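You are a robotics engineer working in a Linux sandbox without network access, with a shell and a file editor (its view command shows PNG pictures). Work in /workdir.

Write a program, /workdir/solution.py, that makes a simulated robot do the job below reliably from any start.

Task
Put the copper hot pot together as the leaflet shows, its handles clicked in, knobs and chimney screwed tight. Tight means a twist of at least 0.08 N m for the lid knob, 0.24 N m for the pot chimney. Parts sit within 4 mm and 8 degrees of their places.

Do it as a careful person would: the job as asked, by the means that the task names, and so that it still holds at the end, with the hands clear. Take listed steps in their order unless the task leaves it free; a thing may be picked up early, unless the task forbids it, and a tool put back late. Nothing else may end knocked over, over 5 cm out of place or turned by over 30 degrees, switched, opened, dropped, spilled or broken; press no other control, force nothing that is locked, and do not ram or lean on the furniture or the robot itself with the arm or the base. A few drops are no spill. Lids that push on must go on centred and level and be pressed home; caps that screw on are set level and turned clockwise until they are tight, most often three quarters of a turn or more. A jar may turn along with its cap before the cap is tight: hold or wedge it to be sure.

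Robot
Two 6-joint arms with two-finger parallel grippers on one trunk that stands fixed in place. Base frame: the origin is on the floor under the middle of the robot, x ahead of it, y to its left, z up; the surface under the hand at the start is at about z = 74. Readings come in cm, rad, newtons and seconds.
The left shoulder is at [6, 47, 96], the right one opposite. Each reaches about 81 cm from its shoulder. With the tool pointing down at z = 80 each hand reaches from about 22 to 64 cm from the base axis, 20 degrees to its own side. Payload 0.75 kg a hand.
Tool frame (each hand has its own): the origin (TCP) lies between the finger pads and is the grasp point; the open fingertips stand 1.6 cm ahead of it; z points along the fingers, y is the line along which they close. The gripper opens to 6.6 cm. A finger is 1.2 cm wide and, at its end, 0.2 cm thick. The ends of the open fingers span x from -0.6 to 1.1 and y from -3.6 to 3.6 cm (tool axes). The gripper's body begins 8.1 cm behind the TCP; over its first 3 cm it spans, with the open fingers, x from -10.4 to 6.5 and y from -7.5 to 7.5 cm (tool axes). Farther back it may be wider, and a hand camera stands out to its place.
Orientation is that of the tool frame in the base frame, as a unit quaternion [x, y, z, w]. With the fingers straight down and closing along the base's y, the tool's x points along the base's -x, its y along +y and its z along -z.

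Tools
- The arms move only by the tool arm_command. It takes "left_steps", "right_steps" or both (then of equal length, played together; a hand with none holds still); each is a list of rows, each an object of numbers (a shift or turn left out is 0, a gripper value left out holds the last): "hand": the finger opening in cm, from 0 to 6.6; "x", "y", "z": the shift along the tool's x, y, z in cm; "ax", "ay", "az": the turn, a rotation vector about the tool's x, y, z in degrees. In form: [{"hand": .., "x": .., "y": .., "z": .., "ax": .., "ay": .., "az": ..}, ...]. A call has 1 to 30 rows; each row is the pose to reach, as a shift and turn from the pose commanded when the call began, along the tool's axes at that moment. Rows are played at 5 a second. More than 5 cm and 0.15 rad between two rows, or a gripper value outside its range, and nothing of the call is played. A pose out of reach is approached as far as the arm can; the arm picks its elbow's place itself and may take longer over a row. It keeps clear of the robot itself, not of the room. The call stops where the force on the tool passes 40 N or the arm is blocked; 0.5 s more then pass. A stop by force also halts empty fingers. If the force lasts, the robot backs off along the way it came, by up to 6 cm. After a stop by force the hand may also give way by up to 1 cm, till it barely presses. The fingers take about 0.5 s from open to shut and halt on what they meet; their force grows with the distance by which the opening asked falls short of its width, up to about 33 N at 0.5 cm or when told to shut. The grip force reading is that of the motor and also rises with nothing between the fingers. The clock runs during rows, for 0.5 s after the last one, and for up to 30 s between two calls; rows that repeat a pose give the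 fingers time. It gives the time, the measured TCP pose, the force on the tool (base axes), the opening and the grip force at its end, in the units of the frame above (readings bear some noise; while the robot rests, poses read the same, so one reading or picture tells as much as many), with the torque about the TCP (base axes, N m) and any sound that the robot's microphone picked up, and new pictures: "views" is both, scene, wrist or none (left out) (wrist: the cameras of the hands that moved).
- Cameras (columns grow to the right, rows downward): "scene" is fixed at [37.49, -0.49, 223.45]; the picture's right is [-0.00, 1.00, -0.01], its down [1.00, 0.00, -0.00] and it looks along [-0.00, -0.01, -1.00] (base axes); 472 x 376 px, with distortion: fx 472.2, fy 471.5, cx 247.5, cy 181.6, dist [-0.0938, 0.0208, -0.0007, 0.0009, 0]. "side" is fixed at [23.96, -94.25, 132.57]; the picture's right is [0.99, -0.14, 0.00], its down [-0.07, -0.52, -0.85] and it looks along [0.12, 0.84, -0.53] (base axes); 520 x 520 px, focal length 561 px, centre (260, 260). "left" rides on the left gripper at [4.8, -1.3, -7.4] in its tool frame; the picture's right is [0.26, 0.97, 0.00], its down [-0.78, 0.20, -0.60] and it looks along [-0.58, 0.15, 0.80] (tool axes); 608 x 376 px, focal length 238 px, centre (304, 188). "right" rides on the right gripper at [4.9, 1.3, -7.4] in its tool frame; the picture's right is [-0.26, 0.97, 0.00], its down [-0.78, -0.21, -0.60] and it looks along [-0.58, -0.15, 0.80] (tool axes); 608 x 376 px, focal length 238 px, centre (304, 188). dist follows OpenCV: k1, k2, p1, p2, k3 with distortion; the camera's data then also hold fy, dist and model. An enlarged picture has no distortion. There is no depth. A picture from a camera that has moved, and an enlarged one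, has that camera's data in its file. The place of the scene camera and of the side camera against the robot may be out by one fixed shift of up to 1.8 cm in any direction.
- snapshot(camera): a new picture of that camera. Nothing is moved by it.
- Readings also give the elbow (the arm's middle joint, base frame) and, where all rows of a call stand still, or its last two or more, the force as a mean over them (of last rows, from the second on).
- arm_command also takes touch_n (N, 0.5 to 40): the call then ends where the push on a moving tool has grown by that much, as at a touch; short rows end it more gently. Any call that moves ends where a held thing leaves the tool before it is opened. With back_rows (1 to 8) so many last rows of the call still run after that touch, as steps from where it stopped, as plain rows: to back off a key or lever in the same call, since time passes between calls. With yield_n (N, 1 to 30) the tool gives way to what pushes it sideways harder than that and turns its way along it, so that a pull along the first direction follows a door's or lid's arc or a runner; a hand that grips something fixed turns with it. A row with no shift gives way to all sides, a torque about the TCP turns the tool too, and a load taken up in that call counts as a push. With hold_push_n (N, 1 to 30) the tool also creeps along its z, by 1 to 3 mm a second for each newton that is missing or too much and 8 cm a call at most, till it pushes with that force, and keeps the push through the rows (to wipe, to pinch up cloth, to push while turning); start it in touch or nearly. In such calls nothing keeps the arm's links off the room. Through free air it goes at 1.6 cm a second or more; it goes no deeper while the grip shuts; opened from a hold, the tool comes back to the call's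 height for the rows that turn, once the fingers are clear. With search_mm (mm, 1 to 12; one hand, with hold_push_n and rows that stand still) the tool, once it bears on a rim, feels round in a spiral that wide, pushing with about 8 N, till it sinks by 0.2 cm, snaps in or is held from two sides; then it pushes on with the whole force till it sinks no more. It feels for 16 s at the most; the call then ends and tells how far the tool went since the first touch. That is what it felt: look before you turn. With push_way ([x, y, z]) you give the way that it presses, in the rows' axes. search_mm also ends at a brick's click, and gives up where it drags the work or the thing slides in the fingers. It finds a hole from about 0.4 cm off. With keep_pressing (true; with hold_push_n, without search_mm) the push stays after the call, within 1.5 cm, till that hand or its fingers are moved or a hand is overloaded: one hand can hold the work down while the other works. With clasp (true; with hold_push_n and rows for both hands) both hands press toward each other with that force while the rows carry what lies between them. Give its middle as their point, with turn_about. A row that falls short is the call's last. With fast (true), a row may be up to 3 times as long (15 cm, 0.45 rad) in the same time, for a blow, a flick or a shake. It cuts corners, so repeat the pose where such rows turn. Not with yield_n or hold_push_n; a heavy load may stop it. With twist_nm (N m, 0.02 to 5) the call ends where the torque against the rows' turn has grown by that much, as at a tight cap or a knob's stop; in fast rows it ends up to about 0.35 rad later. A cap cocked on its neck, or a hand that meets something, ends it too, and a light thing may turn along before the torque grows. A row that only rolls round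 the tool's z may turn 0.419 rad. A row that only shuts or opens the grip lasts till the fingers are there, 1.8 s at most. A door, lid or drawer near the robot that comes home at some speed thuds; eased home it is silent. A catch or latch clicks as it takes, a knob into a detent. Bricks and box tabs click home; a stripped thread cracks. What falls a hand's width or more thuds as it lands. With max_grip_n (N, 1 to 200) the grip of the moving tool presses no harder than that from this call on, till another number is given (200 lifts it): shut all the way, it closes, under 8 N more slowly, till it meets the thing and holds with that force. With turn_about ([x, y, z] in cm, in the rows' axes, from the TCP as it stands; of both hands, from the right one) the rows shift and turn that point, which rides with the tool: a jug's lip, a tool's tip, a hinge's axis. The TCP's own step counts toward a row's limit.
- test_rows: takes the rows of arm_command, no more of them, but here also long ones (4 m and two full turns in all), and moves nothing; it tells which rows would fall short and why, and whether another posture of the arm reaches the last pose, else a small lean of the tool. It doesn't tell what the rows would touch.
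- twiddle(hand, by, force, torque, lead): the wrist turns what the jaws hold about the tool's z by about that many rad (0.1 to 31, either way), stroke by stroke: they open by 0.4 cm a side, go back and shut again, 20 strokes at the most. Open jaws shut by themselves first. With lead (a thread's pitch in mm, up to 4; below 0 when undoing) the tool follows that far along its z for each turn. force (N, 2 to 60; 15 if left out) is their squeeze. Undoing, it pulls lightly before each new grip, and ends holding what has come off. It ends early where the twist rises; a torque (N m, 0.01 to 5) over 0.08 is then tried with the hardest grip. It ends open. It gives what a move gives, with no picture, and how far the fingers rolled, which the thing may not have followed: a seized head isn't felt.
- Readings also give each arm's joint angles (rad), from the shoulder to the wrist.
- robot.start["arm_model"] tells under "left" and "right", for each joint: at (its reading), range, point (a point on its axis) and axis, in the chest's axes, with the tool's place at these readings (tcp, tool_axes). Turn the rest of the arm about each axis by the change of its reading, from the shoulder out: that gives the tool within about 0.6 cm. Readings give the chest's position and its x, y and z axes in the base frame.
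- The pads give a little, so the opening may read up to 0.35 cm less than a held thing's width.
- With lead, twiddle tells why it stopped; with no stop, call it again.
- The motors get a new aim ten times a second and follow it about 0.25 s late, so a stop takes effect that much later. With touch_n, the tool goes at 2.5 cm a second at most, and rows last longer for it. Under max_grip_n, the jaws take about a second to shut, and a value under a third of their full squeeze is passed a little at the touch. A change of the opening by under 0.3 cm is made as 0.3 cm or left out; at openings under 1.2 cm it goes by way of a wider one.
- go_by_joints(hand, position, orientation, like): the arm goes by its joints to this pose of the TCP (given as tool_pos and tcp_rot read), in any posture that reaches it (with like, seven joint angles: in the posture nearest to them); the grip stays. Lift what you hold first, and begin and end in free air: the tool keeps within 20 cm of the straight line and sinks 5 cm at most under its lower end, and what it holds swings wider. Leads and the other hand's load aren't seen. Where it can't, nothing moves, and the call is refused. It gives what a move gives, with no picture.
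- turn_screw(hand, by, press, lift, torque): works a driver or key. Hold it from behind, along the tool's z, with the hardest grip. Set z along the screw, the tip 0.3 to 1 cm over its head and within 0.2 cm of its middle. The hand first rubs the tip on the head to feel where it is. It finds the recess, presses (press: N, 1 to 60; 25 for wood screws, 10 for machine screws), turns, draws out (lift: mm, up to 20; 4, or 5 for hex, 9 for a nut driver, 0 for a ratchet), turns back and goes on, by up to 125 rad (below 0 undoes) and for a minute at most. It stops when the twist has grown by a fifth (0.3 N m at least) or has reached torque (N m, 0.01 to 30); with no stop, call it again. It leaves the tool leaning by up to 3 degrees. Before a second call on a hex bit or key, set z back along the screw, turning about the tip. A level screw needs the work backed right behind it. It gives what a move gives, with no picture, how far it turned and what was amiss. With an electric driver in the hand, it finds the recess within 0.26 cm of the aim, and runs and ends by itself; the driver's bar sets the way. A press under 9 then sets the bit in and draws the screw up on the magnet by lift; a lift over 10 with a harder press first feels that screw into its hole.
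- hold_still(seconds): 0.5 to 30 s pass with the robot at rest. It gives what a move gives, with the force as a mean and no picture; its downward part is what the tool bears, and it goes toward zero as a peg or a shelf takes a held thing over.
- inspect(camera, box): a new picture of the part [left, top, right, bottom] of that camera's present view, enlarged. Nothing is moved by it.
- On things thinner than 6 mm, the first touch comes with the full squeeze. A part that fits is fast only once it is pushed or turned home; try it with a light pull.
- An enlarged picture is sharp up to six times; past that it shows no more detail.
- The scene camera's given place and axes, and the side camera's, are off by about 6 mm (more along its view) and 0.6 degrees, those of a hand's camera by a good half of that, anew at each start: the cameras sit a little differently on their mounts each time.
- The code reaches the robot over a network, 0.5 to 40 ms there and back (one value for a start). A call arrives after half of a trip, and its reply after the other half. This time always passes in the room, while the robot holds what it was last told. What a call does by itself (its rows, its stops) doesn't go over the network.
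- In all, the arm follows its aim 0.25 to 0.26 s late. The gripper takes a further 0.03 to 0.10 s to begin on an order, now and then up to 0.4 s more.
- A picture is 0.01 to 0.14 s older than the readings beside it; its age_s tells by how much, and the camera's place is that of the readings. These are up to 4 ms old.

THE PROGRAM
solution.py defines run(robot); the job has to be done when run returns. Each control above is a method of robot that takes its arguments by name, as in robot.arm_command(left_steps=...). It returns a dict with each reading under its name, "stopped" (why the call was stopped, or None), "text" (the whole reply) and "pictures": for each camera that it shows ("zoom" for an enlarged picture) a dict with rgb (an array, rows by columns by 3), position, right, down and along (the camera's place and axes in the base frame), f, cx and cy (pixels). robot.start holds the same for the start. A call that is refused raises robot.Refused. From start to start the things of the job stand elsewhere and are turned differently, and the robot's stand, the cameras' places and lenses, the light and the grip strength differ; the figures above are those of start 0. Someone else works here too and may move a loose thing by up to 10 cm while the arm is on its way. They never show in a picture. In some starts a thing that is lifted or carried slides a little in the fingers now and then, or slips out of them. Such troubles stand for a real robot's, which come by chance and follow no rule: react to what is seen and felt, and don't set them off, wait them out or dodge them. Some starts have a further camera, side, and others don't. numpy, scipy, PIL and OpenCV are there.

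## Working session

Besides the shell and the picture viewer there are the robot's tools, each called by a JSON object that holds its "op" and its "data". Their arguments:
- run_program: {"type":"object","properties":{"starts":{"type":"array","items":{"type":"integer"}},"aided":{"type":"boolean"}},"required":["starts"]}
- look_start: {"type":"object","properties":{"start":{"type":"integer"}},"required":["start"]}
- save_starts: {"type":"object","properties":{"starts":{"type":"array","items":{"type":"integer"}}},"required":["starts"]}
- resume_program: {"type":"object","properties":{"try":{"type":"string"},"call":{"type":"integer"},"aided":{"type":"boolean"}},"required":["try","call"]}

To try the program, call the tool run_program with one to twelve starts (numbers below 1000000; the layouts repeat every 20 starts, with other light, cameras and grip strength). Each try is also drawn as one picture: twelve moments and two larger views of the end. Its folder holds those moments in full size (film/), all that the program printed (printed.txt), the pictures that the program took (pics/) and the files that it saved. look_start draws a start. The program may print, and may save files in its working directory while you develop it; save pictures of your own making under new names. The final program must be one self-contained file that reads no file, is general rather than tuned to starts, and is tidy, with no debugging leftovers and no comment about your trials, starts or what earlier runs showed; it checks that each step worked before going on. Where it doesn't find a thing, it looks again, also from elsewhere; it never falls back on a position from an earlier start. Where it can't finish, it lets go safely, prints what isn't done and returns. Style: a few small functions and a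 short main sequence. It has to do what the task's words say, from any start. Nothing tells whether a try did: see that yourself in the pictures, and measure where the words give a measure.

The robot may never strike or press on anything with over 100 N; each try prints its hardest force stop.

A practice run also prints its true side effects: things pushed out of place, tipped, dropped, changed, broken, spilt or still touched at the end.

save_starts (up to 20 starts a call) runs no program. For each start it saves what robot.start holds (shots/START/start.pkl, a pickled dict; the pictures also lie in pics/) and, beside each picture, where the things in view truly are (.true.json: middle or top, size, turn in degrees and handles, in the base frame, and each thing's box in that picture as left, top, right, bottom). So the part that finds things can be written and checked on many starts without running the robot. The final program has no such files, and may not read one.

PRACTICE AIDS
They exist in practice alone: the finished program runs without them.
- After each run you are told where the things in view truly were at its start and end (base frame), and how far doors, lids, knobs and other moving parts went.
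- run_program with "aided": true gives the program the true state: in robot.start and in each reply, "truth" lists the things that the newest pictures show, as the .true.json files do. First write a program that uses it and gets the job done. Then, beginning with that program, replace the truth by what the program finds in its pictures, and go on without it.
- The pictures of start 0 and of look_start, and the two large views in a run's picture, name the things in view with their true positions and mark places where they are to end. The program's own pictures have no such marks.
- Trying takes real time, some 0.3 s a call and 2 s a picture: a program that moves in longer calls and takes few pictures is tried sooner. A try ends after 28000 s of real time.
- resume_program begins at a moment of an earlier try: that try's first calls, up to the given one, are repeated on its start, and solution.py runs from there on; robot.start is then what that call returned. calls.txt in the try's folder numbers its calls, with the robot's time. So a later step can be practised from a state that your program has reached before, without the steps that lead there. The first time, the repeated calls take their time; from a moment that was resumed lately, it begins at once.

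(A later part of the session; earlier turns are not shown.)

```bash
cd /workdir/dev; cat f_survey.py g_plan.py
```

```text
# ---------------------------------------------------------------- finding things with the scene camera

KIT = {"lid": 2, "pan": 1, "chimney": 1, "cap": 1, "pipe": 1, "charcoal": 1, "grate": 1, "knob": 2, "divider": 4, "handle": 2}
# The turn after which a thing looks the same from above, and the turn between two tries; the others are round.
TURNS = {"tray": (180, 3), "lid": (360, 10), "pan": (360, 8), "grate": (60, 20), "charcoal": (60, 15),
         "divider": (180, 10), "handle": (180, 15)}


def flat(xy, yaw=0.):
    """A spread for something that stands on the table."""
    return [xy, xy, .03, .1, .1, yaw]


def tints(view):
    return np.moveaxis(np.log(cv2.GaussianBlur(view.rgb.astype(np.float32), (0, 0), .8) + 6), 2, 0)


def cue(view, kind):
    """Where the top of a thin part may show (0 to 1): a handle's is golden, a divider's is a bright line."""
    red, _, blue = tints(view)
    if kind == "handle":
        return np.clip((red - blue - np.median(red - blue) - .15) / .4, 0, 1)
    return np.clip((cv2.morphologyEx(blue, cv2.MORPH_TOPHAT, np.ones((7, 7))) - .15) / .6, 0, 1) * (kind == "divider")


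def on_level(view, pixels, z):
    rays = np.c_[(pixels - view.centre) / view.f, np.ones(len(pixels))] @ view.camera[:3, :3].T
    return view.camera[:3, 3] + rays * (z - view.camera[2, 3]) / rays[:, 2:]


def silhouette(view, shape, T):
    mask = np.zeros(view.rgb.shape[:2], np.uint8)
    for face in np.round(view.pixels(view.solid(shape, T)) * 4).astype(np.int32):
        cv2.fillConvexPoly(mask, face, 1, shift=2)
    return mask


def erase(view, things):
    """Takes the edges that these things explain out of a picture."""
    for thing in things:
        mask = cv2.dilate(silhouette(view, thing.shape, thing.pose), np.ones((5, 5))) > 0
        view.dx[mask] = view.dy[mask] = 0
    view.fields = {}


def candidates(view, kind, T, half, count=1, step=.4, shape=None):
    """The poses within a rectangle about T where a shape fits the picture best, with their scores."""
    shape, (period, turn), hint = shape or SHAPES[kind], TURNS.get(kind, (1e-3, 1e-3)), cue(view, kind)
    top = np.c_[np.linspace(-1, 1, 9) * (2.6 if kind == "divider" else 1.4), np.zeros(9), np.full(9, shape.points[:, 2].max() - .1)]
    wide = round(.8 * step * view.f / norm(view.camera[:3, 3] - T[:3, 3]) + .5)

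    def score(poses, T, blur, most):
        uv = view.project(top @ poses[:, :3, :3].transpose(0, 2, 1) + poses[:, None, :3, 3]).astype(np.float32)
        lit = cv2.remap(cv2.dilate(hint, np.ones((blur, blur))), uv, None, cv2.INTER_LINEAR).mean(1)
        return view.agreement(view.outline(shape, T, [view.solid(shape, T)], 2.), poses, blur, most) + .7 * lit

    places, yaws = apply(T, lattice(span(half[0], step), span(half[1], step), [0])), np.arange(0, period, turn)
    tries, found = [pose(places, (0, 0, yaw)) for yaw in yaws], []
    scores = np.array([score(poses, at(*T[:3, 3], yaw), wide, 50 if len(places) > 200 else 400) for poses, yaw in zip(tries, yaws)])
    for _ in range(count):
        k, place = np.unravel_index(scores.argmax(), scores.shape)
        scores[:, norm(places - places[place], axis=1) < 2] = -1
        best = tries[k][place]
        for share in (1, .3):
            near = lattice(*[span(1.5 * step, .5 * step)] * 2, [0], [0], [0], span(turn, turn / 3)) * share
            near = best @ pose(near[:, :3], near[:, 3:])
            fine = score(near, best, 1, 300)
            best = near[fine.argmax()]
        found.append((fine.max(), best))
    return found


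def find_trays(world, view):
    red, green, blue = tints(view)
    green = np.minimum(green - red, 1.5 * (green - blue) + .15)
    mask = cv2.morphologyEx((green > .55 * np.percentile(green, 96)).astype(np.uint8), cv2.MORPH_OPEN, np.ones((2, 2)))
    mask = cv2.morphologyEx(mask, cv2.MORPH_CLOSE, np.ones((5, 5)))
    for outline in cv2.findContours(mask, cv2.RETR_EXTERNAL, cv2.CHAIN_APPROX_NONE)[0]:
        centre, sides, _ = cv2.minAreaRect(on_level(view, outline[:, 0], TRAY)[:, :2].astype(np.float32))
        if 28 < min(sides) and max(sides) < 38 and centre[0] > 25:
            world.add(Thing("tray", candidates(view, "tray", at(*centre, TABLE), (1.5, 1.5))[0][1]), flat(5, 5))


def find_front(world, view):
    """Where the table's front edge runs: the first long straight edge before the trays."""
    trays = np.array([tray.pose[:2, 3] for tray in world.all("tray")])
    marks = np.array([[(0, y, 0), (0, y + .05, 0)] for y in np.linspace(trays[:, 1].min(), trays[:, 1].max(), 120)])
    tries = lattice(trays[:, 0].min() - np.arange(16, 26, .15), [0], [TABLE], [0], [0], span(3, .3))
    score = view.agreement(marks, pose(tries[:, :3], tries[:, 3:]))
    return tries[np.argmax(score > .9 * score.max()), 0]


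def survey(world):
    """Finds the trays, the pot and the parts."""
    whole = world.overhead_view()
    find_trays(world, whole)
    trays = world.all("tray")
    views = [world.overhead_view(tray.pose, (18, 17)) for tray in trays]
    rough = candidates(whole, "pot", at(45, np.mean([tray.pose[1, 3] for tray in trays]), TABLE), (20, 20), 1, .6)[0][1]
    close = world.overhead_view(rough, (13, 13))
    world.pot = world.add(Thing("pot", candidates(close, "pot", rough, (2.4, 2.4))[0][1]), flat(5, 5))
    world.scan_yaw(close, world.pot, 90)
    for view in [close] + views:
        world.refine(view, [world.pot] + trays, reaches=(4, 2))
    world.front = find_front(world, whole)
    plain = [copy.deepcopy(view, {id(view.eye): view.eye}) for view in views]
    for view in plain:
        erase(view, [world.pot])
    for kind, count in KIT.items():
        found = [(*one, tray) for view, tray in zip(plain, trays)
                 for one in candidates(view, kind, tray.pose @ at(z=TRAY - TABLE), (15.5, 14.5), count + 2)]
        for score, T, tray in sorted(found, key=lambda one: -one[0]):
            if score > .3 and len(world.all(kind)) < count and all(norm(T[:2, 3] - t.pose[:2, 3]) > 2.5 for t in world.all(kind)):
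                world.add(Thing(kind, inv(tray.pose) @ T, tray), flat(4, 5))
        for view in plain:
            erase(view, world.all(kind))
    for view in views:
        world.refine(view, world.things, reaches=(2, 2))


def find_again(world, thing):
    """Finds a thing that may have been moved, in an enlarged picture from above."""
    half, T = 13 + thing.shape.radius, upright(thing.pose, TABLE if thing is world.pot else TRAY)
    view = world.overhead_view(T, (half, half))
    plain = copy.deepcopy(view, {id(view.eye): view.eye})
    erase(plain, [t for t in world.things if t not in world.family(thing) and t.carrier not in world.arms])
    whole = Shape(*[put((t.shape.points, t.shape.faces), inv(thing.pose) @ t.pose) for t in world.family(thing)])
    score, found = candidates(plain, thing.kind, T, (12, 12), shape=whole)[0]
    mark('again', kind=thing.kind, score=score, by=(inv(T) @ found)[:2, 3], yaw=yaw_of(inv(T) @ found))
    if score < .25:
        raise Mishap(f"the {thing.kind} is not to be found")
    period = TURNS.get(thing.kind, (1e-3,))[0]
    trays = [tray for tray in world.all("tray") if (abs(apply(inv(tray.pose), found[:3, 3])[:2]) < (17, 16)).all()]
    found = at(*found[:2, 3], TRAY if trays else TABLE, yaw_of(T) + wrap(yaw_of(found) - yaw_of(T), period))
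    thing.confirmed = norm(found[:2, 3] - T[:2, 3]) < .8
    world.hand_over(thing, trays[0] if trays else None, found, flat(1, 4))
    if thing is world.pot:
        world.scan_yaw(view, thing, 60)
    world.refine(view, world.things, reaches=(2, 2))
    world.blur(thing, flat(.15, 1))


# ---------------------------------------------------------------- choosing grips and ways

Part = namedtuple("Part", "point width headings depth rest aside", defaults=(0., (0, 0)))
ROUND = range(0, 360, 15)
# Where a part is gripped, its width there, the headings to take it from, how deep it goes into its seat, how far
# above that it may come to rest before it is pressed or screwed home, and how it keeps off the pot's tube on the way.
PARTS = {"pot": Part((0, 0, 14.1), 6.06, ROUND, 1.), "pan": Part((0, -7.17, 2.05), 1.6, range(45, 136, 15), 1.),
         "grate": Part((0, 0, 7.2), .96, ROUND, 6.12), "charcoal": Part((0, 0, 6.7), 3.55, range(30, 360, 60), 7.76),
         "divider": Part((0, 0, 4.1), .26, [180], 4.5, aside=(.3, 0)), "handle": Part((0, 0, 5.15), .78, [0, 180], 1.36, .6),
         "lid": Part((0, -6.46, 2.4), .56, ROUND, .9, aside=(0, -.4)), "knob": Part((0, 0, 1.85), 2.76, ROUND, 1.57, .9),
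         "chimney": Part((0, 0, 5.7), 5.06, ROUND, 1.47, .8), "pipe": Part((0, 0, 3.8), 5.06, ROUND, 1.02),
         "cap": Part((0, 0, 2.7), 1.76, ROUND, .75)}
PAD, BACK = at(z=.9), at(z=-4)
PITCHES = (-15, 0, 8, 16, 24, 31, 38)
PLATFORM = lattice([10, 14, 18], span(60, 1.5), [83])


def grips(kind, pitches=PITCHES):
    """The tool's poses in a part's frame."""
    part = PARTS[kind]
    return np.array([hand_pose(np.add(part.point, (0, 0, abs(pitch) / 150)), heading, pitch) @ inv(PAD)
                     for pitch in pitches for heading in part.headings])


def opening(kind):
    return min(6.6, PARTS[kind].width + 1.8)


def obstacles(world, without=()):
    return np.vstack([PLATFORM] + [apply(t.pose, t.shape.cloud) for t in world.things if t not in without])


def crowding(tool, gap, cloud):
    """A cost for points that come near the fingers, the gripper's body or its camera."""
    x, y, z = apply(inv(tool), cloud[norm(cloud - tool[:3, 3], axis=1) < 19]).T
    up, y = np.clip(1.6 - z, 0, 6.4) / 6.4, abs(y)
    fingers = np.max([-.6 - 1.9 * up - x, x - 1.1 - 1.75 * up, y - gap / 2 - .3 - 2.8 * up, gap / 2 - y, z - 1.6], 0)
    body = np.max([-10.4 - x, x - 6.5, y - 7.5, z + 8.1], 0)
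    room = np.min([fingers, body - .4, np.sqrt((x - 4.8) ** 2 + y ** 2 + (z + 8.4) ** 2) - 2.8], initial=9)
    return 6 * max(.8 - room, 0) ** 2 + 30 * max(-room, 0)


def awkwardness(arm, poses):
    """The strain of an array of poses, each different one worked out once."""
    flat_poses = poses.reshape(-1, 4, 4)
    _, first, back = np.unique(np.round(flat_poses * 30).reshape(-1, 16), axis=0, return_index=True, return_inverse=True)
    return arm.strain(flat_poses[first])[back].reshape(poses.shape[:-2])


def choose(world, arm, thing, goals, holds, extra=0.):
    """The cheapest way for an arm to take a thing and bring it to one of the goals: its cost, grip and goal."""
    kind, cloud = thing.kind, obstacles(world, world.family(thing))
    before = at(0, -15, 2) if kind == "pan" else at(z=PARTS[kind].depth + 1.5)
    picks, places = thing.pose @ holds, goals[:, None] @ holds
    cost = (np.maximum(awkwardness(arm, picks), awkwardness(arm, at(z=3) @ picks)) + 2 * (1 + holds[:, 2, 2]) / .15
            + np.maximum(awkwardness(arm, places), awkwardness(arm, (goals @ before)[:, None] @ holds))
            + .3 * norm((picks - places)[..., :2, 0], axis=-1) + np.reshape(extra, (-1, 1)))
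    best = np.inf, None, None
    for k in np.argsort(cost, axis=None)[:250]:
        g, h = np.unravel_index(k, cost.shape)
        if cost[g, h] >= best[0]:
            break
        total = cost[g, h] + crowding(picks[h], opening(kind), cloud) + crowding(places[g, h], opening(kind) - .8, cloud)
        if total < best[0]:
            best = total, holds[h], goals[g]
    return best


def hand_points(gap):
    """Points on the fingertips and on the underside of the gripper and its camera."""
    return np.vstack([lattice([-.6, 1.1], [-gap / 2, gap / 2], [1.6]), lattice([-2, 2.4], [-gap / 2 - 2, gap / 2 + 2], [-3]),
                      lattice(np.linspace(-10.4, 6.5, 7), np.linspace(-7.5, 7.5, 7), [-8.1]), lattice([3, 7], [-2, 2], [-6])])


def skyline(cloud):
    """A function that gives the greatest height within about 2 cm of places."""
    cell = lambda places: tuple(np.clip(np.round(places[..., :2] + (0, 100)), 0, 199).astype(int).T)
    top = np.full((200, 200), TRAY)
    np.maximum.at(top, cell(cloud), cloud[:, 2])
    top = cv2.dilate(top, cv2.getStructuringElement(cv2.MORPH_ELLIPSE, (5, 5)))
    return lambda places: top[cell(places)].T


def way_over(world, arm, goal, margin=2.5):
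    """Joint angles that take the tool, with what it holds, over everything between it and a pose."""
    load = world.family(arm)[1:]
    points = np.vstack([hand_points(arm.gap)] + [apply(inv(arm.pose) @ t.pose, t.shape.cloud) for t in load])
    end, miss = arm.postures(goal[None])
    if miss[0] > 1:
        raise Mishap(f"a place is out of the {arm.side} arm's reach")
    path = np.vstack([arm.q, arm.line(arm.q, end[0], 30, bool(load))])
    poses = arm.true_chain(path)[0]
    swept = points @ poses[:, :3, :3].transpose(0, 2, 1) + poses[:, None, :3, 3]
    level = poses[:, 2, 3] + np.maximum((skyline(obstacles(world, load))(swept) + margin - swept[..., 2]).max(1), 0)
    level = np.minimum(np.maximum.accumulate(level), np.maximum.accumulate(level[::-1])[::-1])
    poses[:, 2, 3] = (level - .6 * norm(poses[:, None, :2, 3] - poses[:, :2, 3], axis=2)).max(1)
    return arm.solve(poses, path, rounds=6, damping=.3)[0]
```

```bash
cd /workdir/dev; cat h_moves.py i_steps.py z_main.py
```

```text
# ---------------------------------------------------------------- taking, carrying and letting go

# Spreads of a thing as it is gripped, after it has slid a little or a lot in the fingers, and when it sits askew.
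IN_GRIP, SLID = (.08, .03, .08, .5, .7, .5), [(.3, .02, .4, .5, 4, 1), (.5, .02, .8, 1, 15, 5)]
ASKEW = [(.2, .2, .5, 3, 3, 3), (.6, .6, 2, 10, 10, 10)]


def look(world, arm, *sought, about=None):
    """Fits all things to a new picture of a hand's camera, in which the sought ones have to show."""
    view = world.hand_view(arm, about)
    for thing in sought:
        held = thing.carrier is arm
        spreads = SLID if held else ASKEW if thing in world.family(world.pot)[1:] else [flat(.5, 3)]
        if world.spot(view, thing, spreads, arm.pose @ PAD if held else thing.pose) < (.1 if held or thing.confirmed else .25):
            raise Mishap(f"the {thing.kind} is not where it should be")
    world.refine(view, world.things, [(thing, world.family(thing), 1000) for thing in sought])
    return view


def focus(thing):
    """Where a close look at a part goes; a lid needs the whole picture."""
    return None if thing.kind == "lid" else apply(thing.pose, thing.shape.middle)


def travel(world, arm, goal, speed=16.):
    """Goes up, over everything and down to a pose."""
    path = way_over(world, arm, goal)
    top, end = arm.true_chain(path[[0, -1]])[0]
    if top[2, 3] > arm.pose[2, 3] + .5:
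        arm.follow(arm.line(arm.q, path[0], 4), 8., rest=1)
    if not arm.in_step:
        arm.swing_to(arm.aim)
    arm.follow(path[1:], speed, rest=1)
    if norm(arm.pose[:2, 3] - end[:2, 3]) > 2.5:
        raise Mishap(f"the {arm.side} hand met something on its way")
    if norm(arm.pose[:3, 3] - goal[:3, 3]) > .5:
        arm.move(goal, speed=7.)


def park(world, arm):
    """Takes a hand back over the robot's stand, out of the way and out of the scene camera's sight."""
    side = np.sign(arm.shoulder[1])
    goal = hand_pose((11, 27 * side, 105), -90 * side)
    if norm(arm.pose[:2, 3] - goal[:2, 3]) > 5:
        travel(world, arm, goal, 24.)


def held_by(world, arm):
    return next((thing for thing in world.things if thing.carrier is arm), None)


def holds(arm, thing):
    return -.45 < arm.gap - PARTS[thing.kind].width < .3 and arm.gap > .08


def take(world, arm, thing, hold):
    """Grips a thing."""
    near = lambda: thing.pose @ hold @ at(z=-2.4)
    travel(world, arm, thing.pose @ hold @ BACK)
    look(world, arm, thing)
    arm.reach(near(), within=.2, tries=2)
    look(world, arm, thing, about=apply(thing.pose, PARTS[thing.kind].point))
    arm.reach(near(), within=.15, tries=2, hand=opening(thing.kind))
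    if arm.reach(thing.pose @ hold, speed=4., within=.12, tries=3) > .35:
        raise Mishap(f"the fingers do not get round the {thing.kind}")
    arm.grip(0, rest=5)
    if not holds(arm, thing):
        raise Mishap(f"the fingers closed to {arm.gap:.2f} cm on the {thing.kind}")
    if thing.carrier:
        world.blur(thing.carrier, flat(.08, .3))
    off = inv(arm.pose) @ thing.pose @ hold
    centred = pose(off[:3, 3] * (1, 0, 1), turn_of(off) * (0, 1, 0))
    world.hand_over(thing, arm, arm.pose @ centred @ inv(hold), IN_GRIP, arm.pose @ PAD)


def lift(world, arm, thing):
    """Draws a gripped part straight up, out of its holder, and sees how it lies in the fingers."""
    arm.move(at(z=3) @ arm.pose, speed=4.)
    look(world, arm, thing, about=focus(thing))


def let_go(world, arm, thing, carrier, T):
    """Opens the fingers and draws them back; the thing is then at T."""
    arm.play(arm.at_ease()[None], 1)
    arm.grip(min(6.6, PARTS[thing.kind].width + 1), rest=3)
    world.hand_over(thing, carrier, T, (.15, .15, .1, .7, .7, 1.5))
    thing.confirmed = False
    arm.move(arm.pose @ BACK, speed=6.)
    arm.grip(6.6)


def tool_for(thing, T):
    """The tool's pose that brings a held thing to T."""
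    return T @ inv(thing.local)


def put_down(world, arm, thing, goal):
    travel(world, arm, tool_for(thing, goal @ at(z=3)))
    look(world, arm, thing)
    arm.reach(tool_for(thing, goal @ at(z=.5)), within=.25, speed=5., tries=2)
    arm.move(tool_for(thing, goal @ at(z=-.2)), speed=2.)
    let_go(world, arm, thing, None, upright(thing.pose, goal[2, 3]))
    look(world, arm, thing)


# ---------------------------------------------------------------- first looks

def calibrate(world, arm):
    """Learns how a hand and its camera really stand, from its fingers and from the tray on its side."""
    tray = min(world.all("tray"), key=lambda t: abs(t.pose[1, 3] - arm.shoulder[1]))
    travel(world, arm, hand_pose((tray.pose[0, 3] - 14, tray.pose[1, 3], 96)))
    view = world.hand_view(arm)
    world.refine(view, [arm.fingers], [(arm.fingers, [arm.fingers], 600)], (6, 4, 3))
    world.refine(view, world.things, [(tray, world.things, 5000)])
    travel(world, arm, hand_pose((tray.pose[0, 3] - 4, tray.pose[1, 3], 93), 90 * np.sign(arm.shoulder[1])))
    world.refine(world.hand_view(arm), [arm.fingers] + world.things, [(tray, world.things, 1500)])


def find_door(world):
    """From above the pot looks the same both ways round; a look under its bowl tells where the door is."""
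    pot = world.pot
    tries = [(arm, turn, pot.pose @ at(yaw=turn) @ hand_pose((0, -20, 14), 90)) for arm in world.arms for turn in (0, 180)]
    arm, turn, goal = min(tries, key=lambda one: one[0].strain(one[2][None])[0])
    park(world, world.other(arm))
    travel(world, arm, goal)
    if turn:
        world.flip(pot)
    view = look(world, arm, pot)
    marks = view.outline(pot.shape, pot.pose, [view.solid(pot.shape, pot.pose)], 1.)
    rails = marks[(marks[:, 0, 2] < 1.2) & (abs(marks[:, 0, 0]) < 2.7) & (abs(marks[:, 1, 1] - marks[:, 0, 1]) > .049)]
    score = view.agreement(rails, np.array([pot.pose @ at(yaw=yaw) for yaw in span(2, .5)])).max()
    mark('door', score=score)
    if score < 0:
        world.flip(pot)


# ---------------------------------------------------------------- the pot's place

def work_place(world):
    """A place between the trays, near the table's front, that both arms reach and where the pot can turn."""
    rims = np.vstack([apply(tray.pose, tray.shape.cloud) for tray in world.all("tray")])
    places = lattice([max(world.front + 9.5, 31.5)], span(20, .25), [TABLE])
    room = norm(places[:, None, :2] - rims[:, :2], axis=2).min(1)
    left, right = [norm(places[:, :2] - arm.shoulder[:2], axis=1) for arm in world.arms]
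    return places[np.argmin(abs(left - right - 8) + 20 * np.maximum(14.1 - room, 0))]


def move_pot(world, yaw):
    """Brings the pot to the work place and turns it to a yaw, in as many grips as that takes."""
    pot, place = world.pot, work_place(world)
    for _ in range(6):
        way = place - pot.pose[:3, 3]
        if norm(way) < 1.5 and abs(wrap(yaw_of(pot.pose) - yaw)) < 7:
            return

        def steady(holds):
            """The pot tips unless it is drawn along the line on which the fingers close."""
            return holds[(abs((pot.pose @ holds)[:, :3, 1] @ way) > .85 * norm(way)) | (norm(way) < 2)]

        short = np.arange(-180, 180, 15)
        turned = (np.array([at(*place, yaw + one) for one in short]), steady(grips("pot", (0, 8, 16))),
                  4 * (short != 0) + abs(short) / 45)
        plain = at(*place, yaw_of(pot.pose))[None], steady(grips("pot")), 9 if norm(way) > 2 else 99
        arm, (_, hold, goal) = min([(arm, choose(world, arm, pot, *plan)) for arm in world.arms for plan in (turned, plain)],
                                   key=lambda one: one[1][0])
        park(world, world.other(arm))
        take(world, arm, pot, hold)
        slide_pot(world, arm, goal)
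    raise Mishap("the pot does not get to the work place")


def slide_pot(world, arm, goal):
    """Slides the gripped pot to a place, then turns it. It is too heavy to lift, and it lags behind the fingers."""
    pot = world.pot
    for stage in range(6):
        now = upright(pot.pose, TABLE)
        way, turn = (goal - now)[:3, 3], yaw_of(inv(now) @ goal)
        crept = norm(apply(inv(PAD) @ pot.local, PARTS["pot"].point)) > .45 or tilt_of(pot.pose) > 2.5
        drawn = norm(way) > 2 or abs(turn) < 5
        end = (pose(way) if drawn else goal @ inv(now)) @ arm.pose
        if stage and (crept or norm(way) < 1.2 and abs(turn) < 5) or arm.strain(end[None])[0] > 25:
            break
        path = arm.line(arm.q, arm.postures(end[None])[0][0], 24)
        count = int(24 / max(1, np.degrees(abs(path[-1, 5] - arm.q[5])) / 75))
        arm.follow(path[:count], 5., push=1.8 * drawn * way / norm(way))
        world.hand_over(pot, arm, upright(pot.pose, TABLE), (.3, .1, .2, .7, 2, 2), arm.pose @ PAD)
        view = world.hand_view(arm)
        world.scan_yaw(view, pot, 15 if drawn else 45)
        world.refine(view, world.family(pot), [(pot, world.family(pot), 2500)])
    let_go(world, arm, pot, None, upright(pot.pose, TABLE))
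    look(world, arm, pot)


# ---------------------------------------------------------------- putting parts in

# Where a part is tried next when it has met a rim.
PECKS = .1 * np.array([(0, 0), (0, 0), (0, .7), (0, -.7), (.8, 0), (-.8, 0), (0, 1.4), (0, -1.4), (1.2, 1.2), (-1.2, -1.2),
                       (1.2, -1.2), (-1.2, 1.2)])
DOOR_TO_LEFT = 186


def cut_corner(world, arm, divider):
    """Looks at a divider's face: above 0 if its cut corner is on the side where it is thought to be."""
    tries = [divider.pose @ hand_pose((0, -4 * side, 11), 90 * side) for side in (1, -1)]
    travel(world, arm, min(tries, key=lambda T: arm.strain(T[None])[0]))
    view = look(world, arm, divider)
    side = np.sign(apply(inv(divider.pose), view.camera[:3, 3])[1])
    spots = lattice([.9, 1.2, 1.5, 1.8], [.4 * side], [.2, .4, .6])
    uv = view.project(apply(divider.pose, np.r_[spots, spots * (-1, 1, 1)])).astype(np.float32)
    free, held = cv2.remap(tints(view).sum(0), uv[None], None, cv2.INTER_LINEAR).reshape(2, -1).mean(1)
    mark('cut', score=free - held)
    return free - held


def offset(thing, base, seat):
    return inv(base.pose @ seat) @ thing.pose


def standoff(thing, base, seat):
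    """How far the highest point of a part's underside is above its seat."""
    points = thing.shape.points
    return apply(offset(thing, base, seat), points[points[:, 2] < .01])[:, 2].max()


def line_up(world, arm, thing, goal, point=(0, 0, 0)):
    """Brings a point of a held part to where goal(), a pose for the part, has it."""
    for tries in (3, 3, 2):
        if norm(gap_between(thing.pose, goal()) * LEVER) > 3:
            raise Mishap(f"the {thing.kind} is far off its way")
        arm.reach(tool_for(thing, goal()), apply(thing.local, point), .05, 4., tries)
        look(world, arm, about=None if thing.kind == "lid" else apply(thing.pose, point))
        if norm((apply(goal(), point) - apply(thing.pose, point))[:2]) < .07:
            break


def lower_in(world, arm, thing, base, seat):
    """Brings a held part over its seat and lowers it; where it meets a rim, it is lifted and tried again."""
    part, over = PARTS[thing.kind], lambda shift, z: base.pose @ seat @ at(*shift, z)

    def sinks(shift, z):
        arm.move(tool_for(thing, over(shift, z)), speed=3.)
        return standoff(thing, base, seat) < max(z, part.rest) + .35

    travel(world, arm, tool_for(thing, over(part.aside, part.depth + (3.5 if any(part.aside) else 2))))
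    look(world, arm, world.pot, thing)
    arm.reach(tool_for(thing, over(part.aside, part.depth + .9)), thing.local[:3, 3], .15, 6., 2)
    look(world, arm, thing, about=focus(thing))
    for shift in PECKS:
        line_up(world, arm, thing, lambda: over(shift, part.depth + .35))
        down = all(sinks(shift, z) for z in [*np.arange(part.depth - .7, part.rest + .3, -1.6), part.rest - .25])
        look(world, arm, about=focus(thing))
        mark('peck', down=down, height=standoff(thing, base, seat), off=offset(thing, base, seat)[:3, 3])
        if down:
            return
        arm.move(at(z=part.depth + .5 - offset(thing, base, seat)[2, 3]) @ arm.pose, speed=4.)
        world.blur(thing, (.03, .01, .03, .2, 1, .3), arm.pose @ PAD)
        look(world, arm, thing, about=focus(thing))
    raise Mishap(f"the {thing.kind} does not go in")


def slide_in(world, arm, pan, pot, seat):
    """Slides the ash pan in. It barely fits between its rails, so it enters rolled, with one edge between them;
    that edge is laid against its rail, and then the other one comes down. Its nose is down so that its handle
    clears the tray's rim."""
    corner, door = at(2.2, 8), lambda: apply(pot.pose, (0, -7, 1.5))

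    def before(back, rise, side=0., roll=0.):
        dip = pose(turn=(-min(3.5, .6 * back + .5), 0, 0)) @ pose(turn=(0, roll, 0))
        return pot.pose @ seat @ at(side, -back, rise) @ corner @ dip @ inv(corner)

    def advances(back, *way):
        arm.move(tool_for(pan, before(back, *way)), speed=2.5)
        world.blur(pan, (.03, .01, .03, .1, .5, .7), arm.pose @ PAD)
        world.blur(pot, flat(.05, .4))
        if back > 5:
            look(world, arm, pot, pan, about=door())
        mark('slid', off=offset(pan, pot, seat)[:3, 3], corner=apply(offset(pan, pot, seat), (2.2, 8, 0)), turn=turn_of(offset(pan, pot, seat)))
        return -offset(pan, pot, seat)[1, 3] < max(back, 0) + .4

    if norm(offset(pan, pot, seat)[:3, 3] * (8, 1, 4)) > 11:
        travel(world, arm, tool_for(pan, before(17, 2.5)))
        look(world, arm, pot, pan)
        arm.reach(tool_for(pan, before(12.6, 1, -.3, 9)), within=.15, speed=5., tries=2)
        look(world, arm, pot, pan, about=door())
    for side, roll in ((-.3, 9), (-.3, 9), (-.4, 10), (-.2, 8), (-.3, 11), (-.3, 7.5)):
        arm.move(tool_for(pan, before(10.4, .3, side, roll)), speed=3.)
        line_up(world, arm, pan, lambda: before(10.2, .1, side, roll), corner[:3, 3])
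        steps = [(8.8, 0, side, roll), (7.8, -.05, side, roll), (7.8, -.1, .3, roll), (7.6, -.15, .3, -1), (5.5, 0), (3, 0), (1, 0), (-.35, 0)]
        if all(advances(*step) for step in steps):
            return
    raise Mishap("the pan does not go in")


def press_home(world, arm, handle, pot, seat):
    """Presses a handle down, harder and harder, till it clicks."""
    for force in (6, 12, 18, 24, 30):
        if not arm.clicked:
            arm.move(tool_for(handle, pot.pose @ seat), speed=2., rest=3, push=(0, 0, -force))
            mark('press', force=force, off=offset(handle, pot, seat)[:3, 3], clicked=arm.clicked)


def screw(world, arm, thing):
    torque, force = {"knob": (.13, 15), "chimney": (.35, 25)}[thing.kind]
    for _ in range(1):
        reply = arm.call("twiddle", hand=arm.side, by=12., force=force, torque=torque, lead=1.5)
        look(world, arm, about=focus(thing))


def free_seats(world, kind):
    """The seats for a kind of part that are still empty, each as (what it is on, where)."""
    pot = world.pot
    seats = {"pan": [(pot, at(0, -4.4, .6))], "grate": [(pot, at(z=8.38))], "charcoal": [(pot, at(z=8.81))],
             "divider": [(pot, at(yaw=yaw) @ at(6.55, 0, 5.95)) for yaw in (45, 135, 225, 315)],
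             "handle": [(pot, at(x, 0, 9.72, 90)) for x in (11.43, -11.43)],
             "lid": [(pot, at(z=11.48, yaw=yaw)) for yaw in (0, 180)],
             "knob": [(lid, at(0, -6.46, 1.5)) for lid in world.all("lid")], "chimney": [(pot, at(z=13.03))],
             "pipe": [(world.all("chimney")[0], at(z=6.33))], "cap": [(world.all("pipe")[0], at(z=4.23))]}[kind]
    taken = [apply(thing.pose, PARTS[kind].point) for thing in world.all(kind) if thing.placed]
    return [(base, seat) for base, seat in seats if all(norm(apply(base.pose @ seat, PARTS[kind].point) - p) > 3 for p in taken)]


def best_seat(world, arm, thing):
    """The cost, grip and seat that suit an arm best."""
    kind, plans = thing.kind, []
    turns = {"pan": [0], "divider": [0], "lid": [0], "handle": [0, 180]}.get(kind, ROUND)
    holds = inv(thing.local)[None] if thing.carrier is arm else grips(kind, [0] if kind in ("knob", "chimney") else PITCHES)
    for base, seat in free_seats(world, kind):
        cost, hold, goal = choose(world, arm, thing, np.array([base.pose @ seat @ at(yaw=turn) for turn in turns]), holds)
        plans.append((cost, hold, base, inv(base.pose) @ goal))
    mark('plan', kind=kind, cost=np.array([plan[0] for plan in plans]))
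    return min(plans, key=lambda plan: plan[0])


def fetch(world, thing):
    """Turns the pot, or the part, till an arm can bring the part in, and picks it up."""
    kind, pot = thing.kind, world.pot
    arm = min(world.arms, key=lambda arm: norm(thing.pose[:2, 3] - arm.shoulder[:2]))
    if kind == "pan":
        move_pot(world, DOOR_TO_LEFT)
    if kind == "divider" and cut_corner(world, arm, thing) < 0:
        world.flip(thing)
    cost, hold, base, seat = best_seat(world, arm, thing)
    if kind == "pan" and cost > 20:
        _, hold, goal = choose(world, arm, thing, at(*thing.pose[:3, 3], yaw_of(pot.pose))[None], grips(kind))
        take(world, arm, thing, hold)
        lift(world, arm, thing)
        put_down(world, arm, thing, goal)
        cost, hold, base, seat = best_seat(world, arm, thing)
    elif cost > 3 and kind not in ("pan", "pipe", "cap"):
        out = apply(base.pose @ seat, PARTS[kind].point)[:2] - pot.pose[:2, 3]
        home = arm.shoulder[:2] - pot.pose[:2, 3]
        turn = wrap(np.degrees(np.arctan2(home[1], home[0]) - np.arctan2(out[1], out[0])))
        move_pot(world, yaw_of(pot.pose) + turn * (norm(out) > 2) - 45 * np.sign(turn) * (kind == "divider"))
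        cost, hold, base, seat = best_seat(world, arm, thing)
    park(world, world.other(arm))
    inside = thing.carrier is pot
    take(world, arm, thing, hold)
    if not (inside and kind == "pan"):
        lift(world, arm, thing)


def install(world, thing):
    if thing.carrier not in world.arms:
        fetch(world, thing)
    arm, kind = thing.carrier, thing.kind
    _, _, base, seat = best_seat(world, arm, thing)
    arm.clicked = False
    (slide_in if kind == "pan" else lower_in)(world, arm, thing, base, seat)
    if kind == "handle":
        press_home(world, arm, thing, base, seat)
    if kind in ("knob", "chimney"):
        world.hand_over(thing, base, thing.pose, (.05, .05, .3, 1, 1, 1))
        screw(world, arm, thing)
    let_go(world, arm, thing, base, base.pose @ seat)
    look(world, arm, thing, about=focus(thing))
    off = offset(thing, base, seat)
    mark('placed', kind=kind, off=off[:3, 3], turn=turn_of(off))
    thing.placed = True


# ---------------------------------------------------------------- trouble

def back_off(world, arm):
    """Brings a hand away from whatever it was at; it keeps only a part that it still holds."""
    thing = held_by(world, arm)
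    if thing is world.pot:
        let_go(world, arm, thing, None, upright(thing.pose, TABLE))
    elif thing and holds(arm, thing):
        return
    elif thing:
        world.hand_over(thing, None, upright(thing.pose, TRAY), flat(1, 5))
    if arm.gap < 6.4:
        arm.grip(min(6.6, arm.gap + 1.2), rest=3)
        arm.move(arm.pose @ BACK, speed=6.)
        arm.grip(6.6)


def recover(world, thing):
    """Clears the view and finds the pot and a part afresh."""
    for arm in world.arms:
        back_off(world, arm)
        park(world, arm)
    find_again(world, world.pot)
    if thing and thing.carrier not in (*world.arms, *world.family(world.pot)):
        find_again(world, thing)


def persist(world, step, thing=None, tries=3):
    """Does a step, and begins it anew after a mishap."""
    for attempt in range(tries):
        try:
            if attempt:
                recover(world, thing)
            return step(world, thing) if thing else step(world)
        except Mishap as mishap:
            print(f"trouble: {mishap}")
            mark('MISHAP', what=str(mishap))
    raise Mishap("it was tried several times")


ORDER = ["pan", "grate", "charcoal"] + ["divider"] * 4 + ["handle"] * 2 + ["lid"] * 2 + ["knob"] * 2 + ["chimney", "pipe", "cap"]


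def prepare(robot):
    world = World(robot)
    for arm in world.arms:
        side = np.sign(arm.shoulder[1])
        arm.swing_to(arm.postures(hand_pose((11, 27 * side, 105), -90 * side)[None])[0][0])
    survey(world)
    for thing in world.things:
        world.blur(thing, flat(.08, .7))
    for arm in world.arms:
        calibrate(world, arm)
    persist(world, find_door)
    return world


def run(robot):
    world = resumed(robot) or prepare(robot)
    for k, kind in enumerate(ORDER):
        if k >= sum(t.placed for t in world.things):
            checkpoint(world, k)
            persist(world, install, min((t for t in world.all(kind) if not t.placed), key=lambda t: t.pose[0, 3]))
    for arm in world.arms:
        park(world, arm)
```

```bash
cd /workdir/dev; cat hooks.py log.py see.py b.sh build.py sub.py util.py fake.py; python3 log.py 016_start4 0 1000 | grep checkpoint;  python3 log.py 016_start19 0 1000 | grep checkpoint
```

```text
# ================================================================ DEV HOOKS
import pickle as _pk, time as _tm, traceback as _tb, sys as _sys, io as _io
np.set_printoptions(precision=2, suppress=True, linewidth=170)
cv2.setNumThreads(1)
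LOG = []
NCALL = [0]
def mark(tag, **k):
    LOG.append(dict(name='mark', tag=tag, n=NCALL[0], **k))
class Spy:
    def __init__(s, robot):
        s._r = robot; s.start = robot.start; s.Refused = robot.Refused; s.last = r = robot.start; s.key = r['t'], [r['left_tool_pos'], r['right_tool_pos']]
        LOG.append(dict(name='start', tag='', reply=_pack(robot.start), n=0))
    def __getattr__(s, name):
        def f(**k):
            who = []; fr = _sys._getframe(1)
            while fr and fr.f_code.co_name != 'run':
                who.append(fr.f_code.co_name); fr = fr.f_back
            r = getattr(s._r, name)(**k); NCALL[0] += 1; s.last = r
            if 't' in r and 'left_tool_pos' in r: s.key = r['t'], [r['left_tool_pos'], r['right_tool_pos']]
            LOG.append(dict(name=name, tag='', args=k, reply=_pack(r), n=NCALL[0], wall=_tm.time(), cpu=_tm.process_time(), who=who[::-1]))
            return r
        return f
def _pack(r):
    r = dict(r)
    if r.get('pictures'):
        r['pictures'] = {c: {**p, 'rgb': None} for c, p in r['pictures'].items()}
    return r
class _P(_pk.Pickler):
    def persistent_id(s, o):
        if isinstance(o, Spy): return 'robot'
        if isinstance(o, type) and o.__name__ in ('World', 'Arm', 'Thing', 'Shape'): return 'class ' + o.__name__
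        if isinstance(o, Shape):
            for k, v in SHAPES.items():
                if v is o: return 'shape ' + k
            return 'none'
def _dumps(world):
    b = _io.BytesIO(); _P(b).dump(world); return b.getvalue()
def _loads(data, robot):
    class U(_pk.Unpickler):
        def persistent_load(s, k):
            return robot if k == 'robot' else None if k == 'none' else globals()[k[6:]] if k[:5] == 'class' else SHAPES[k[6:]]
    return U(_io.BytesIO(data)).load()
def checkpoint(world, name):
    world.robot.hold_still(seconds=.5); mark('checkpoint', label=name)
    open(f'world_{name}.pkl', 'wb').write(_pk.dumps((_dumps(world), None, NCALL[0], *world.robot.key)))
def resumed(robot):
    import glob
    if robot.start['t'] < 1: return None
    for path in sorted(glob.glob('/workdir/runs/*/world_*.pkl'))[::-1]:
        key = _pk.load(open(path, 'rb'))[3:]
        if key and abs(key[0] - robot.start['t']) < .6 and np.allclose(key[1], [robot.start['left_tool_pos'], robot.start['right_tool_pos']], atol=.1):
            return restore(robot, path)
    raise RuntimeError('no checkpoint')
def restore(robot, path):
    data, scene, n = _pk.load(open(path, 'rb'))[:3]; world = _loads(data, robot); NCALL[0] = n
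    return world
_refine = World.refine
def _logged_refine(world, view, things, sought=(), reaches=(6, 3, 3)):
    before = [t.pose for t in world.things]; arms = [a.pose for a in world.arms]
    out = _refine(world, view, things, sought, reaches)
    mark('refine', camera=view.camera, side=getattr(view.eye.carrier, 'side', 'scene'), before=before, arms0=arms, arms=[a.pose for a in world.arms], gaps=[a.gap for a in world.arms],
         things=[(t.kind, t.pose, getattr(t.carrier, 'side', getattr(t.carrier, 'kind', None)), out.get(t)) for t in world.things], sought=[s[0].kind for s in sought],
         fingers=[v for t, v in out.items() if t.kind == 'fingers'])
    return out
World.refine = _logged_refine
_follow = Arm.follow
def _logged_follow(arm, path, speed, *a, **k):
    goal = arm.true_chain(path[-1])[0][0]; start = arm.pose
    try:
        return _follow(arm, path, speed, *a, **k)
    finally:
        mark('follow', side=arm.side, start=start, goal=goal, got=arm.pose, q=arm.q, want=path[-1])
Arm.follow = _logged_follow
_run = run
def run(robot):
    try:
        _run(Spy(robot))
    except BaseException:
        print(_tb.format_exc()[-700:])
    finally:
        _pk.dump(LOG, open('log.pkl', 'wb'))
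"""python3 dev/log.py RUN first last : one line per call"""
import sys
sys.path.insert(0,'/workdir/dev')
from util import *
def f(a,n=2): return ' '.join(f'%.{n}f'%x for x in np.atleast_1d(a))
def truths(r): return [truth_pose(t)+(t['tilt'],) for t in r.get('truth') or [] if t['name'] in NAMES]
def show(run,a=0,b=1e9,L=None):
    L=L or load(run); last=None
    for l in L[1:]:
        if l['name']!='mark': last=l
        if not a<=l['n']<=b: continue
        if l['name']!='mark':
            r=l['reply']; k=l['args']; side=k.get('hand') or ('left' if 'left_steps' in k else 'right')
            s=f"{l['n']} {'/'.join([w for w in l['who'] if w not in('follow','_logged_follow','play','call','picture','hand_view','move','look')][-2:])}"
            if l['name'] in('snapshot','inspect'): print(l['n'],'PIC',end=' '); continue
            s+=f" t{r['t']:.0f} {side[0]} F {f(r[side+'_ft_force'],0)} Tz {r[side+'_torque'][2]:.2f} gap {r[side+'_finger_gap']:.2f}/{r[side+'_finger_force']:.0f}"
            if r['stopped']: s+=' STOP '+r['stopped'][:75]
            extra=[x for x in r['text'].splitlines() if not x.startswith(('t:','left_','right_','chest','truth','left joints','right joints')) and x.strip() and x!=r['stopped']]
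            print('\n'+s,' | '.join(extra)[:200] if l['name'] not in('arm_command','go_by_joints','hold_still') or 'hear' in r['text'] else '',end=' ')
        elif l['tag']=='follow':
            print('z %.2f miss'%l['got'][2,3],f(10*gap_between(l['goal'],l['got'])[:3],1),end=' ')
        elif l['tag']=='refine':
            if l['side']=='scene': continue
            k=l['side']=='right'; D=gap_between(l['arms0'][k],l['arms'][k]); s='%.1fmm %.1fd'%(10*norm(D[:3]),np.degrees(norm(D[3:])))
            for (kind,T,c,ag),B in zip(l['things'],l['before']):
                if ag is not None and (kind=='pot' or c in('left','right') or norm(T[:2,3]-l['arms'][k][:2,3])<3.2 or kind in l['sought']) and kind!='tray':
                    s+=f' | {kind[:4]}{"*" if c in("left","right") else ""} {ag:.2f} d%.1f'%(10*norm((inv(l['arms0'][k])@B)[:3,3]-(inv(l['arms'][k])@T)[:3,3]))
                    tt=[(n,G,ti) for n,G,ti in truths(last['reply']) if n==kind]
                    if tt:
                        n,G,ti=min(tt,key=lambda o:norm(o[1][:3,3]-T[:3,3])); s+=' e(%s) tilt %.1f/%s'%(f(10*(T[:3,3]-G[:3,3]),0),tilt_of(T),ti)+(' yaw %.0f'%wrap(yaw_of(T)-yaw_of(G),180 if kind=='handle' else 360) if kind in('pot','pan','divider','handle','lid') else '')
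            print(s,end=' ')
        elif l['tag']=='spot' and 'far' not in l: print('<%s %.2f>'%(l['kind'][:3],l['near']),end=' ')
        else: print('['+' '.join(f'{k} '*(k not in('tag','kind'))+(f(v) if isinstance(v,(float,np.floating,np.ndarray)) else str(v)) for k,v in l.items() if k not in('name','n'))+']',end=' ')
    print()
if __name__=='__main__': show(sys.argv[1],*map(int,sys.argv[2:]))
"""python3 dev/see.py RUN cols scale call... : pictures with the fitted outlines (-call: plain)"""
import sys
sys.path.insert(0,'/workdir/dev')
from util import *
def view_of(L,n):
    l=[l for l in L if l['n']==n and l['name'] in('snapshot','inspect')][0]; p=list(l['reply']['pictures'].values())[0]
    m=[m for m in L if m['n']==n and m['tag']=='refine']; m=m[-1] if m else None
    return View(p,Thing('camera',m['camera'] if m else camera_of(p))),m
if __name__=='__main__':
    ims=[]; run=None
    for a in sys.argv[3:]:
        if '_' in a: run=a; L=load(run); continue
        crop=None
        if ':' in a: a,crop=a.split(':'); crop=list(map(int,crop.split(',')))
        n=int(a); v,m=view_of(L,abs(n)); sc=float(sys.argv[2]); th=[]
        if m and n>0:
            th=[(SHAPES[k],T) for k,T,c,ag in m['things']]
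            if m['side']!='scene': k=int(m['side']=='right'); th.append((Shape(*finger_pieces(m['gaps'][k])),m['arms'][k]))
        im=overlay(v,th,sc,spacing=5,text=f'{run} {n}')
        ims.append(im.crop([int(c*sc) for c in crop]) if crop else im)
    mont(ims,'/workdir/pics/m.png',int(sys.argv[1]),1)
cd /workdir; python3 dev/build.py $(cd dev; ls [a-o]_*.py | sed 's/.py$//') ${1:-z_main} hooks && python3 -c "import solution"
import sys
parts=sys.argv[1:]
open('/workdir/solution.py','w').write(''.join(open(f'/workdir/dev/{p}.py').read() for p in parts))
def sub(f,*pairs):
    s=open('/workdir/dev/'+f).read()
    for a,b in zip(pairs[::2],pairs[1::2]):
        assert s.count(a)==1,(f,a,s.count(a)); s=s.replace(a,b)
    open('/workdir/dev/'+f,'w').write(s)
def cut(f,a,b,new):
    s=open('/workdir/dev/'+f).read(); assert s.count(a)==1,(f,a); i=s.index(a); j=s.index(b,i+1) if b else len(s)
    open('/workdir/dev/'+f,'w').write(s[:i]+new+s[j:])
import os
os.environ['OMP_NUM_THREADS']='1'; os.environ['OPENBLAS_NUM_THREADS']='1'
import sys,pickle,json,glob,time
sys.path[:0]=['/workdir/dev','/workdir']
for _p in sorted(glob.glob('/workdir/dev/[a-o]_*.py')): exec(compile(open(_p).read(),_p,'exec'))
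cv2.setNumThreads(1)
MARKS=[]
def mark(tag,**k): MARKS.append((tag,k))
from PIL import Image, ImageDraw
from mont import mont
np.set_printoptions(precision=2,suppress=True,linewidth=170)
def overlay(v,things,scale=2,occ=(),spacing=3,text='',gamma=.7,colour=(0,255,255)):
    """things, occ: lists of (shape, T)"""
    im=cv2.resize((255*(v.rgb/255.)**gamma).astype(np.uint8),None,fx=scale,fy=scale,interpolation=cv2.INTER_CUBIC)
    solids=[v.solid(*a) for a in list(things)+list(occ)]
    for sh,T in things:
        m=v.outline(sh,T,solids,spacing)
        for u in v.project(apply(T,m[:,0])): cv2.circle(im,tuple(np.round(((u+.5)*scale-.5)*16).astype(int)),int(5*scale),colour,-1,cv2.LINE_AA,4)
    cv2.putText(im,str(text),(4,16),0,.5,(255,255,0),1)
    return Image.fromarray(im)
NAMES={'copper hot pot':'pot','ash pan':'pan','fire grate':'grate','charcoal stick':'charcoal','broth divider':'divider','half lid':'lid','draught pipe':'pipe','damper cap':'cap','loop handle':'handle','lid knob':'knob','pot chimney':'chimney'}
def truth_pose(t):
    n=NAMES[t['name']]; T=at(*t['centre'][:2],t['foot_top_z'][0],t['yaw'])
    if n=='lid': T=T@at(0,5.02)
    if n=='handle': T=T@at(yaw=90)
    return n,T
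def truth_things(s):
    seen={}
    for f in glob.glob(f'/workdir/shots/{s%20}/pics/*.true.json'):
        for t in json.load(open(f))['things']: seen[t['name'],tuple(t['centre'])]=t
    return [truth_pose(seen[k]) for k in sorted(seen)]
class Lazy(dict):
    def __getitem__(s,k):
        if k=='rgb' and s.get('rgb') is None: return np.array(Image.open(s['file']).convert('RGB'))
        return dict.__getitem__(s,k)
def load(run):
    L=pickle.load(open(f'/workdir/runs/{run}/log.pkl','rb'))
    files=sorted(glob.glob(f'/workdir/runs/{run}/pics/*.png'),key=lambda f:int(os.path.basename(f).split('_')[0]))
    need=[(l,c) for l in L[1:] for c in (l.get('reply',{}).get('pictures') or {})]
    later=files[len(files)-len(need):]
    for (l,c),f in zip(need,later):
        p=l['reply']['pictures'][c]=Lazy(l['reply']['pictures'][c],file=f)
        if p.get('rgb') is not None and p['rgb'].ndim<3: p['rgb']=cv2.imdecode(p['rgb'],1)
    P=L[0]['reply'].get('pictures') or {}
    for c in P: P[c]=Lazy(P[c],file=f'/workdir/runs/{run}/pics/000_{c}.png',rgb=None)
    return L
class Stub:
    def __init__(s,start): s.start=start
"""Kinematic smoke test: python3 dev/fake.py 0 1 2 (uses solution.py as built, no vision, no contact)."""
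import os
os.environ['OMP_NUM_THREADS']='1'; os.environ['OPENBLAS_NUM_THREADS']='1'
import pickle,sys,time,numpy as np
sys.path[:0]=['/workdir','/workdir/dev']
import solution as S
import util as U
class Fake:
    class Refused(Exception): pass
    def __init__(s,n):
        s.n=n; s.start=pickle.load(open(f'/workdir/shots/{n}/start.pkl','rb')); s.A={h:S.Arm(s,h) for h in('left','right')}; s.r=dict(s.start); s.t=0; s.T={}; s.r['text']='click'; s.worst={}; s.calls=0
    def put(s,h,T):
        a=s.A[h]; q,m=a.solve(T[None],a.q); a.q=q[0]; s.T[h]=T
        if m[0]>.05 or (abs(q[0,3:])>3.05).any() or q[0,4]>2.19: print('  LIMIT',h,q[0],m)
        s.r[h+'_tool_pos']=T[:3,3]; s.r[h+'_tcp_rot']=S.Rotation.from_matrix(T[:3,:3]).as_quat(); s.r[h+'_joint angles']=np.insert(q[0],2,0)
    def go_by_joints(s,hand,position,orientation,like):
        s.A[hand].q=np.array(like)[S.JOINTS]; s.put(hand,S.frame_of(S.Rotation.from_quat(orientation).as_matrix().T,position)); s.t+=2; return dict(s.r)
    def arm_command(s,**k):
        s.calls+=1
        for h in s.A:
            T0=P=s.T[h]
            for r in k.get(h+'_steps',[]):
                T=T0@S.pose([r.get(a,0) for a in 'xyz'],[r.get('a'+a,0) for a in 'xyz']); g=S.gap_between(P,T); P=T; s.t+=.2
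                assert S.norm(g[:3])<5 and (S.norm(g[3:])<.15 or S.norm(g[:3])<1e-6 and S.norm(g[3:])<.419),g
                s.put(h,T)
                if 'hand' in r:
                    near=getattr(s,'taken',None)
                    s.r[h+'_finger_gap']=r['hand'] if r['hand']>0 else S.PARTS[near.kind].width
        s.t+=.5
        return dict(s.r)
    def twiddle(s,**k): return dict(s.r,text='the twist rose')
def survey(w):
    o=pickle.load(open(f'/tmp/world{w.robot._r.n}.pkl','rb')); tt=U.truth_things(w.robot._r.n); w.robot._r.world=w; w.front=o.front
    for t in o.things:
        T=t.pose; c=[T for n,T in tt if n==t.kind]
        if t.kind in('pot','divider'): T=S.at(*T[:3,3],S.yaw_of(min(c,key=lambda C:S.norm(C[:2,3]-T[:2,3]))))
        w.add(S.Thing(t.kind,S.upright(T,S.TABLE if t.kind in('pot','tray') else S.TRAY)),S.flat(.1,1))
    w.pot=w.all('pot')[0]
class V:
    def __getattr__(s,k): return lambda *a,**k: np.ones((9,2,3))
if __name__=='__main__':
    import __main__; __main__.World,__main__.Thing,__main__.Arm,__main__.Shape=S.World,S.Thing,S.Arm,S.Shape
    S.survey=survey; S.World.refine=lambda w,v,things,*a,**k:{t:1. for t in things}; S.World.hand_view=lambda w,a,about=None:V()
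    S.Arm.lag=lambda a,q,way,push:0*q; S.checkpoint=lambda *a:None; S.cut_corner=lambda *a:1.; S.World.scan_yaw=lambda *a:None; S.World.spot=lambda *a:1.
    import builtins
    U.World,U.Thing,U.Arm,U.Shape
    sys.modules['builtins'].__dict__.update(World=S.World,Thing=S.Thing,Arm=S.Arm,Shape=S.Shape)
    sys.modules['util'].__dict__.update(World=S.World,Thing=S.Thing,Arm=S.Arm,Shape=S.Shape)
    _take,_choose=S.take,S.choose
    def take(w,a,t,hold,*r,**k):
        print(f'{a.side[0]}:{t.kind[:3]}/%.0f'%(180-S.tilt_of(hold)),end=' '); w.robot._r.taken=t; return _take(w,a,t,hold,*r,**k)
    S.take=take
    for n in map(int,sys.argv[1:]):
        f=Fake(n); t0=time.time(); print(n,end=' '); S.LOG.clear()
        try: S._run(S.Spy(f))
        except S.Mishap as e: print('MISHAP',e)
        print('t %.0f calls %d cpu %.0f'%(f.t,f.calls,time.time()-t0),flush=True)
19 checkpoint t49 r F -5 -12 -1 Tz -0.06 gap 6.60/0  [checkpoint label 0] 
119 checkpoint t171 r F -0 1 1 Tz -0.01 gap 6.60/0  [checkpoint label 1] [plan grate cost 0.12] 
156 checkpoint t219 r F 2 5 -4 Tz -0.05 gap 6.60/0  [checkpoint label 2] [plan charcoal cost 1.72] 
189 checkpoint t261 r F 3 7 -4 Tz 0.03 gap 6.58/0  [checkpoint label 3] 
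224 checkpoint t306 r F 1 4 -5 Tz 0.00 gap 6.56/0  [checkpoint label 4] 
264 checkpoint t355 r F 3 4 -5 Tz -0.01 gap 6.56/0  [checkpoint label 5] 
298 checkpoint t400 r F 1 4 -4 Tz -0.03 gap 6.58/0  [checkpoint label 6] 
359 checkpoint t486 r F -1 -1 -5 Tz -0.03 gap 6.60/0  [checkpoint label 7] [plan handle cost 0.34 9.07] 
18 checkpoint t52 r F 0 2 -3 Tz -0.02 gap 6.61/0  [checkpoint label 0] 
112 checkpoint t173 r F 1 1 0 Tz -0.03 gap 6.61/0  [checkpoint label 1] [plan grate cost 0.64] 
153 checkpoint t225 r F -2 -2 -1 Tz -0.03 gap 6.61/0  [checkpoint label 2] [plan charcoal cost 2.80] 
187 checkpoint t266 r F 0 1 -6 Tz -0.03 gap 6.59/0  [checkpoint label 3] 
227 checkpoint t316 r F 0 1 -5 Tz -0.03 gap 6.61/0  [checkpoint label 4] 
269 checkpoint t366 r F 0 1 -6 Tz -0.02 gap 6.61/0  [checkpoint label 5] 
309 checkpoint t419 r F -2 -2 -6 Tz 0.01 gap 6.61/0  [checkpoint label 6] 
374 checkpoint t509 r F 3 2 -4 Tz -0.01 gap 6.61/0  [checkpoint label 7] [plan handle cost 0.22 9.10] 
```

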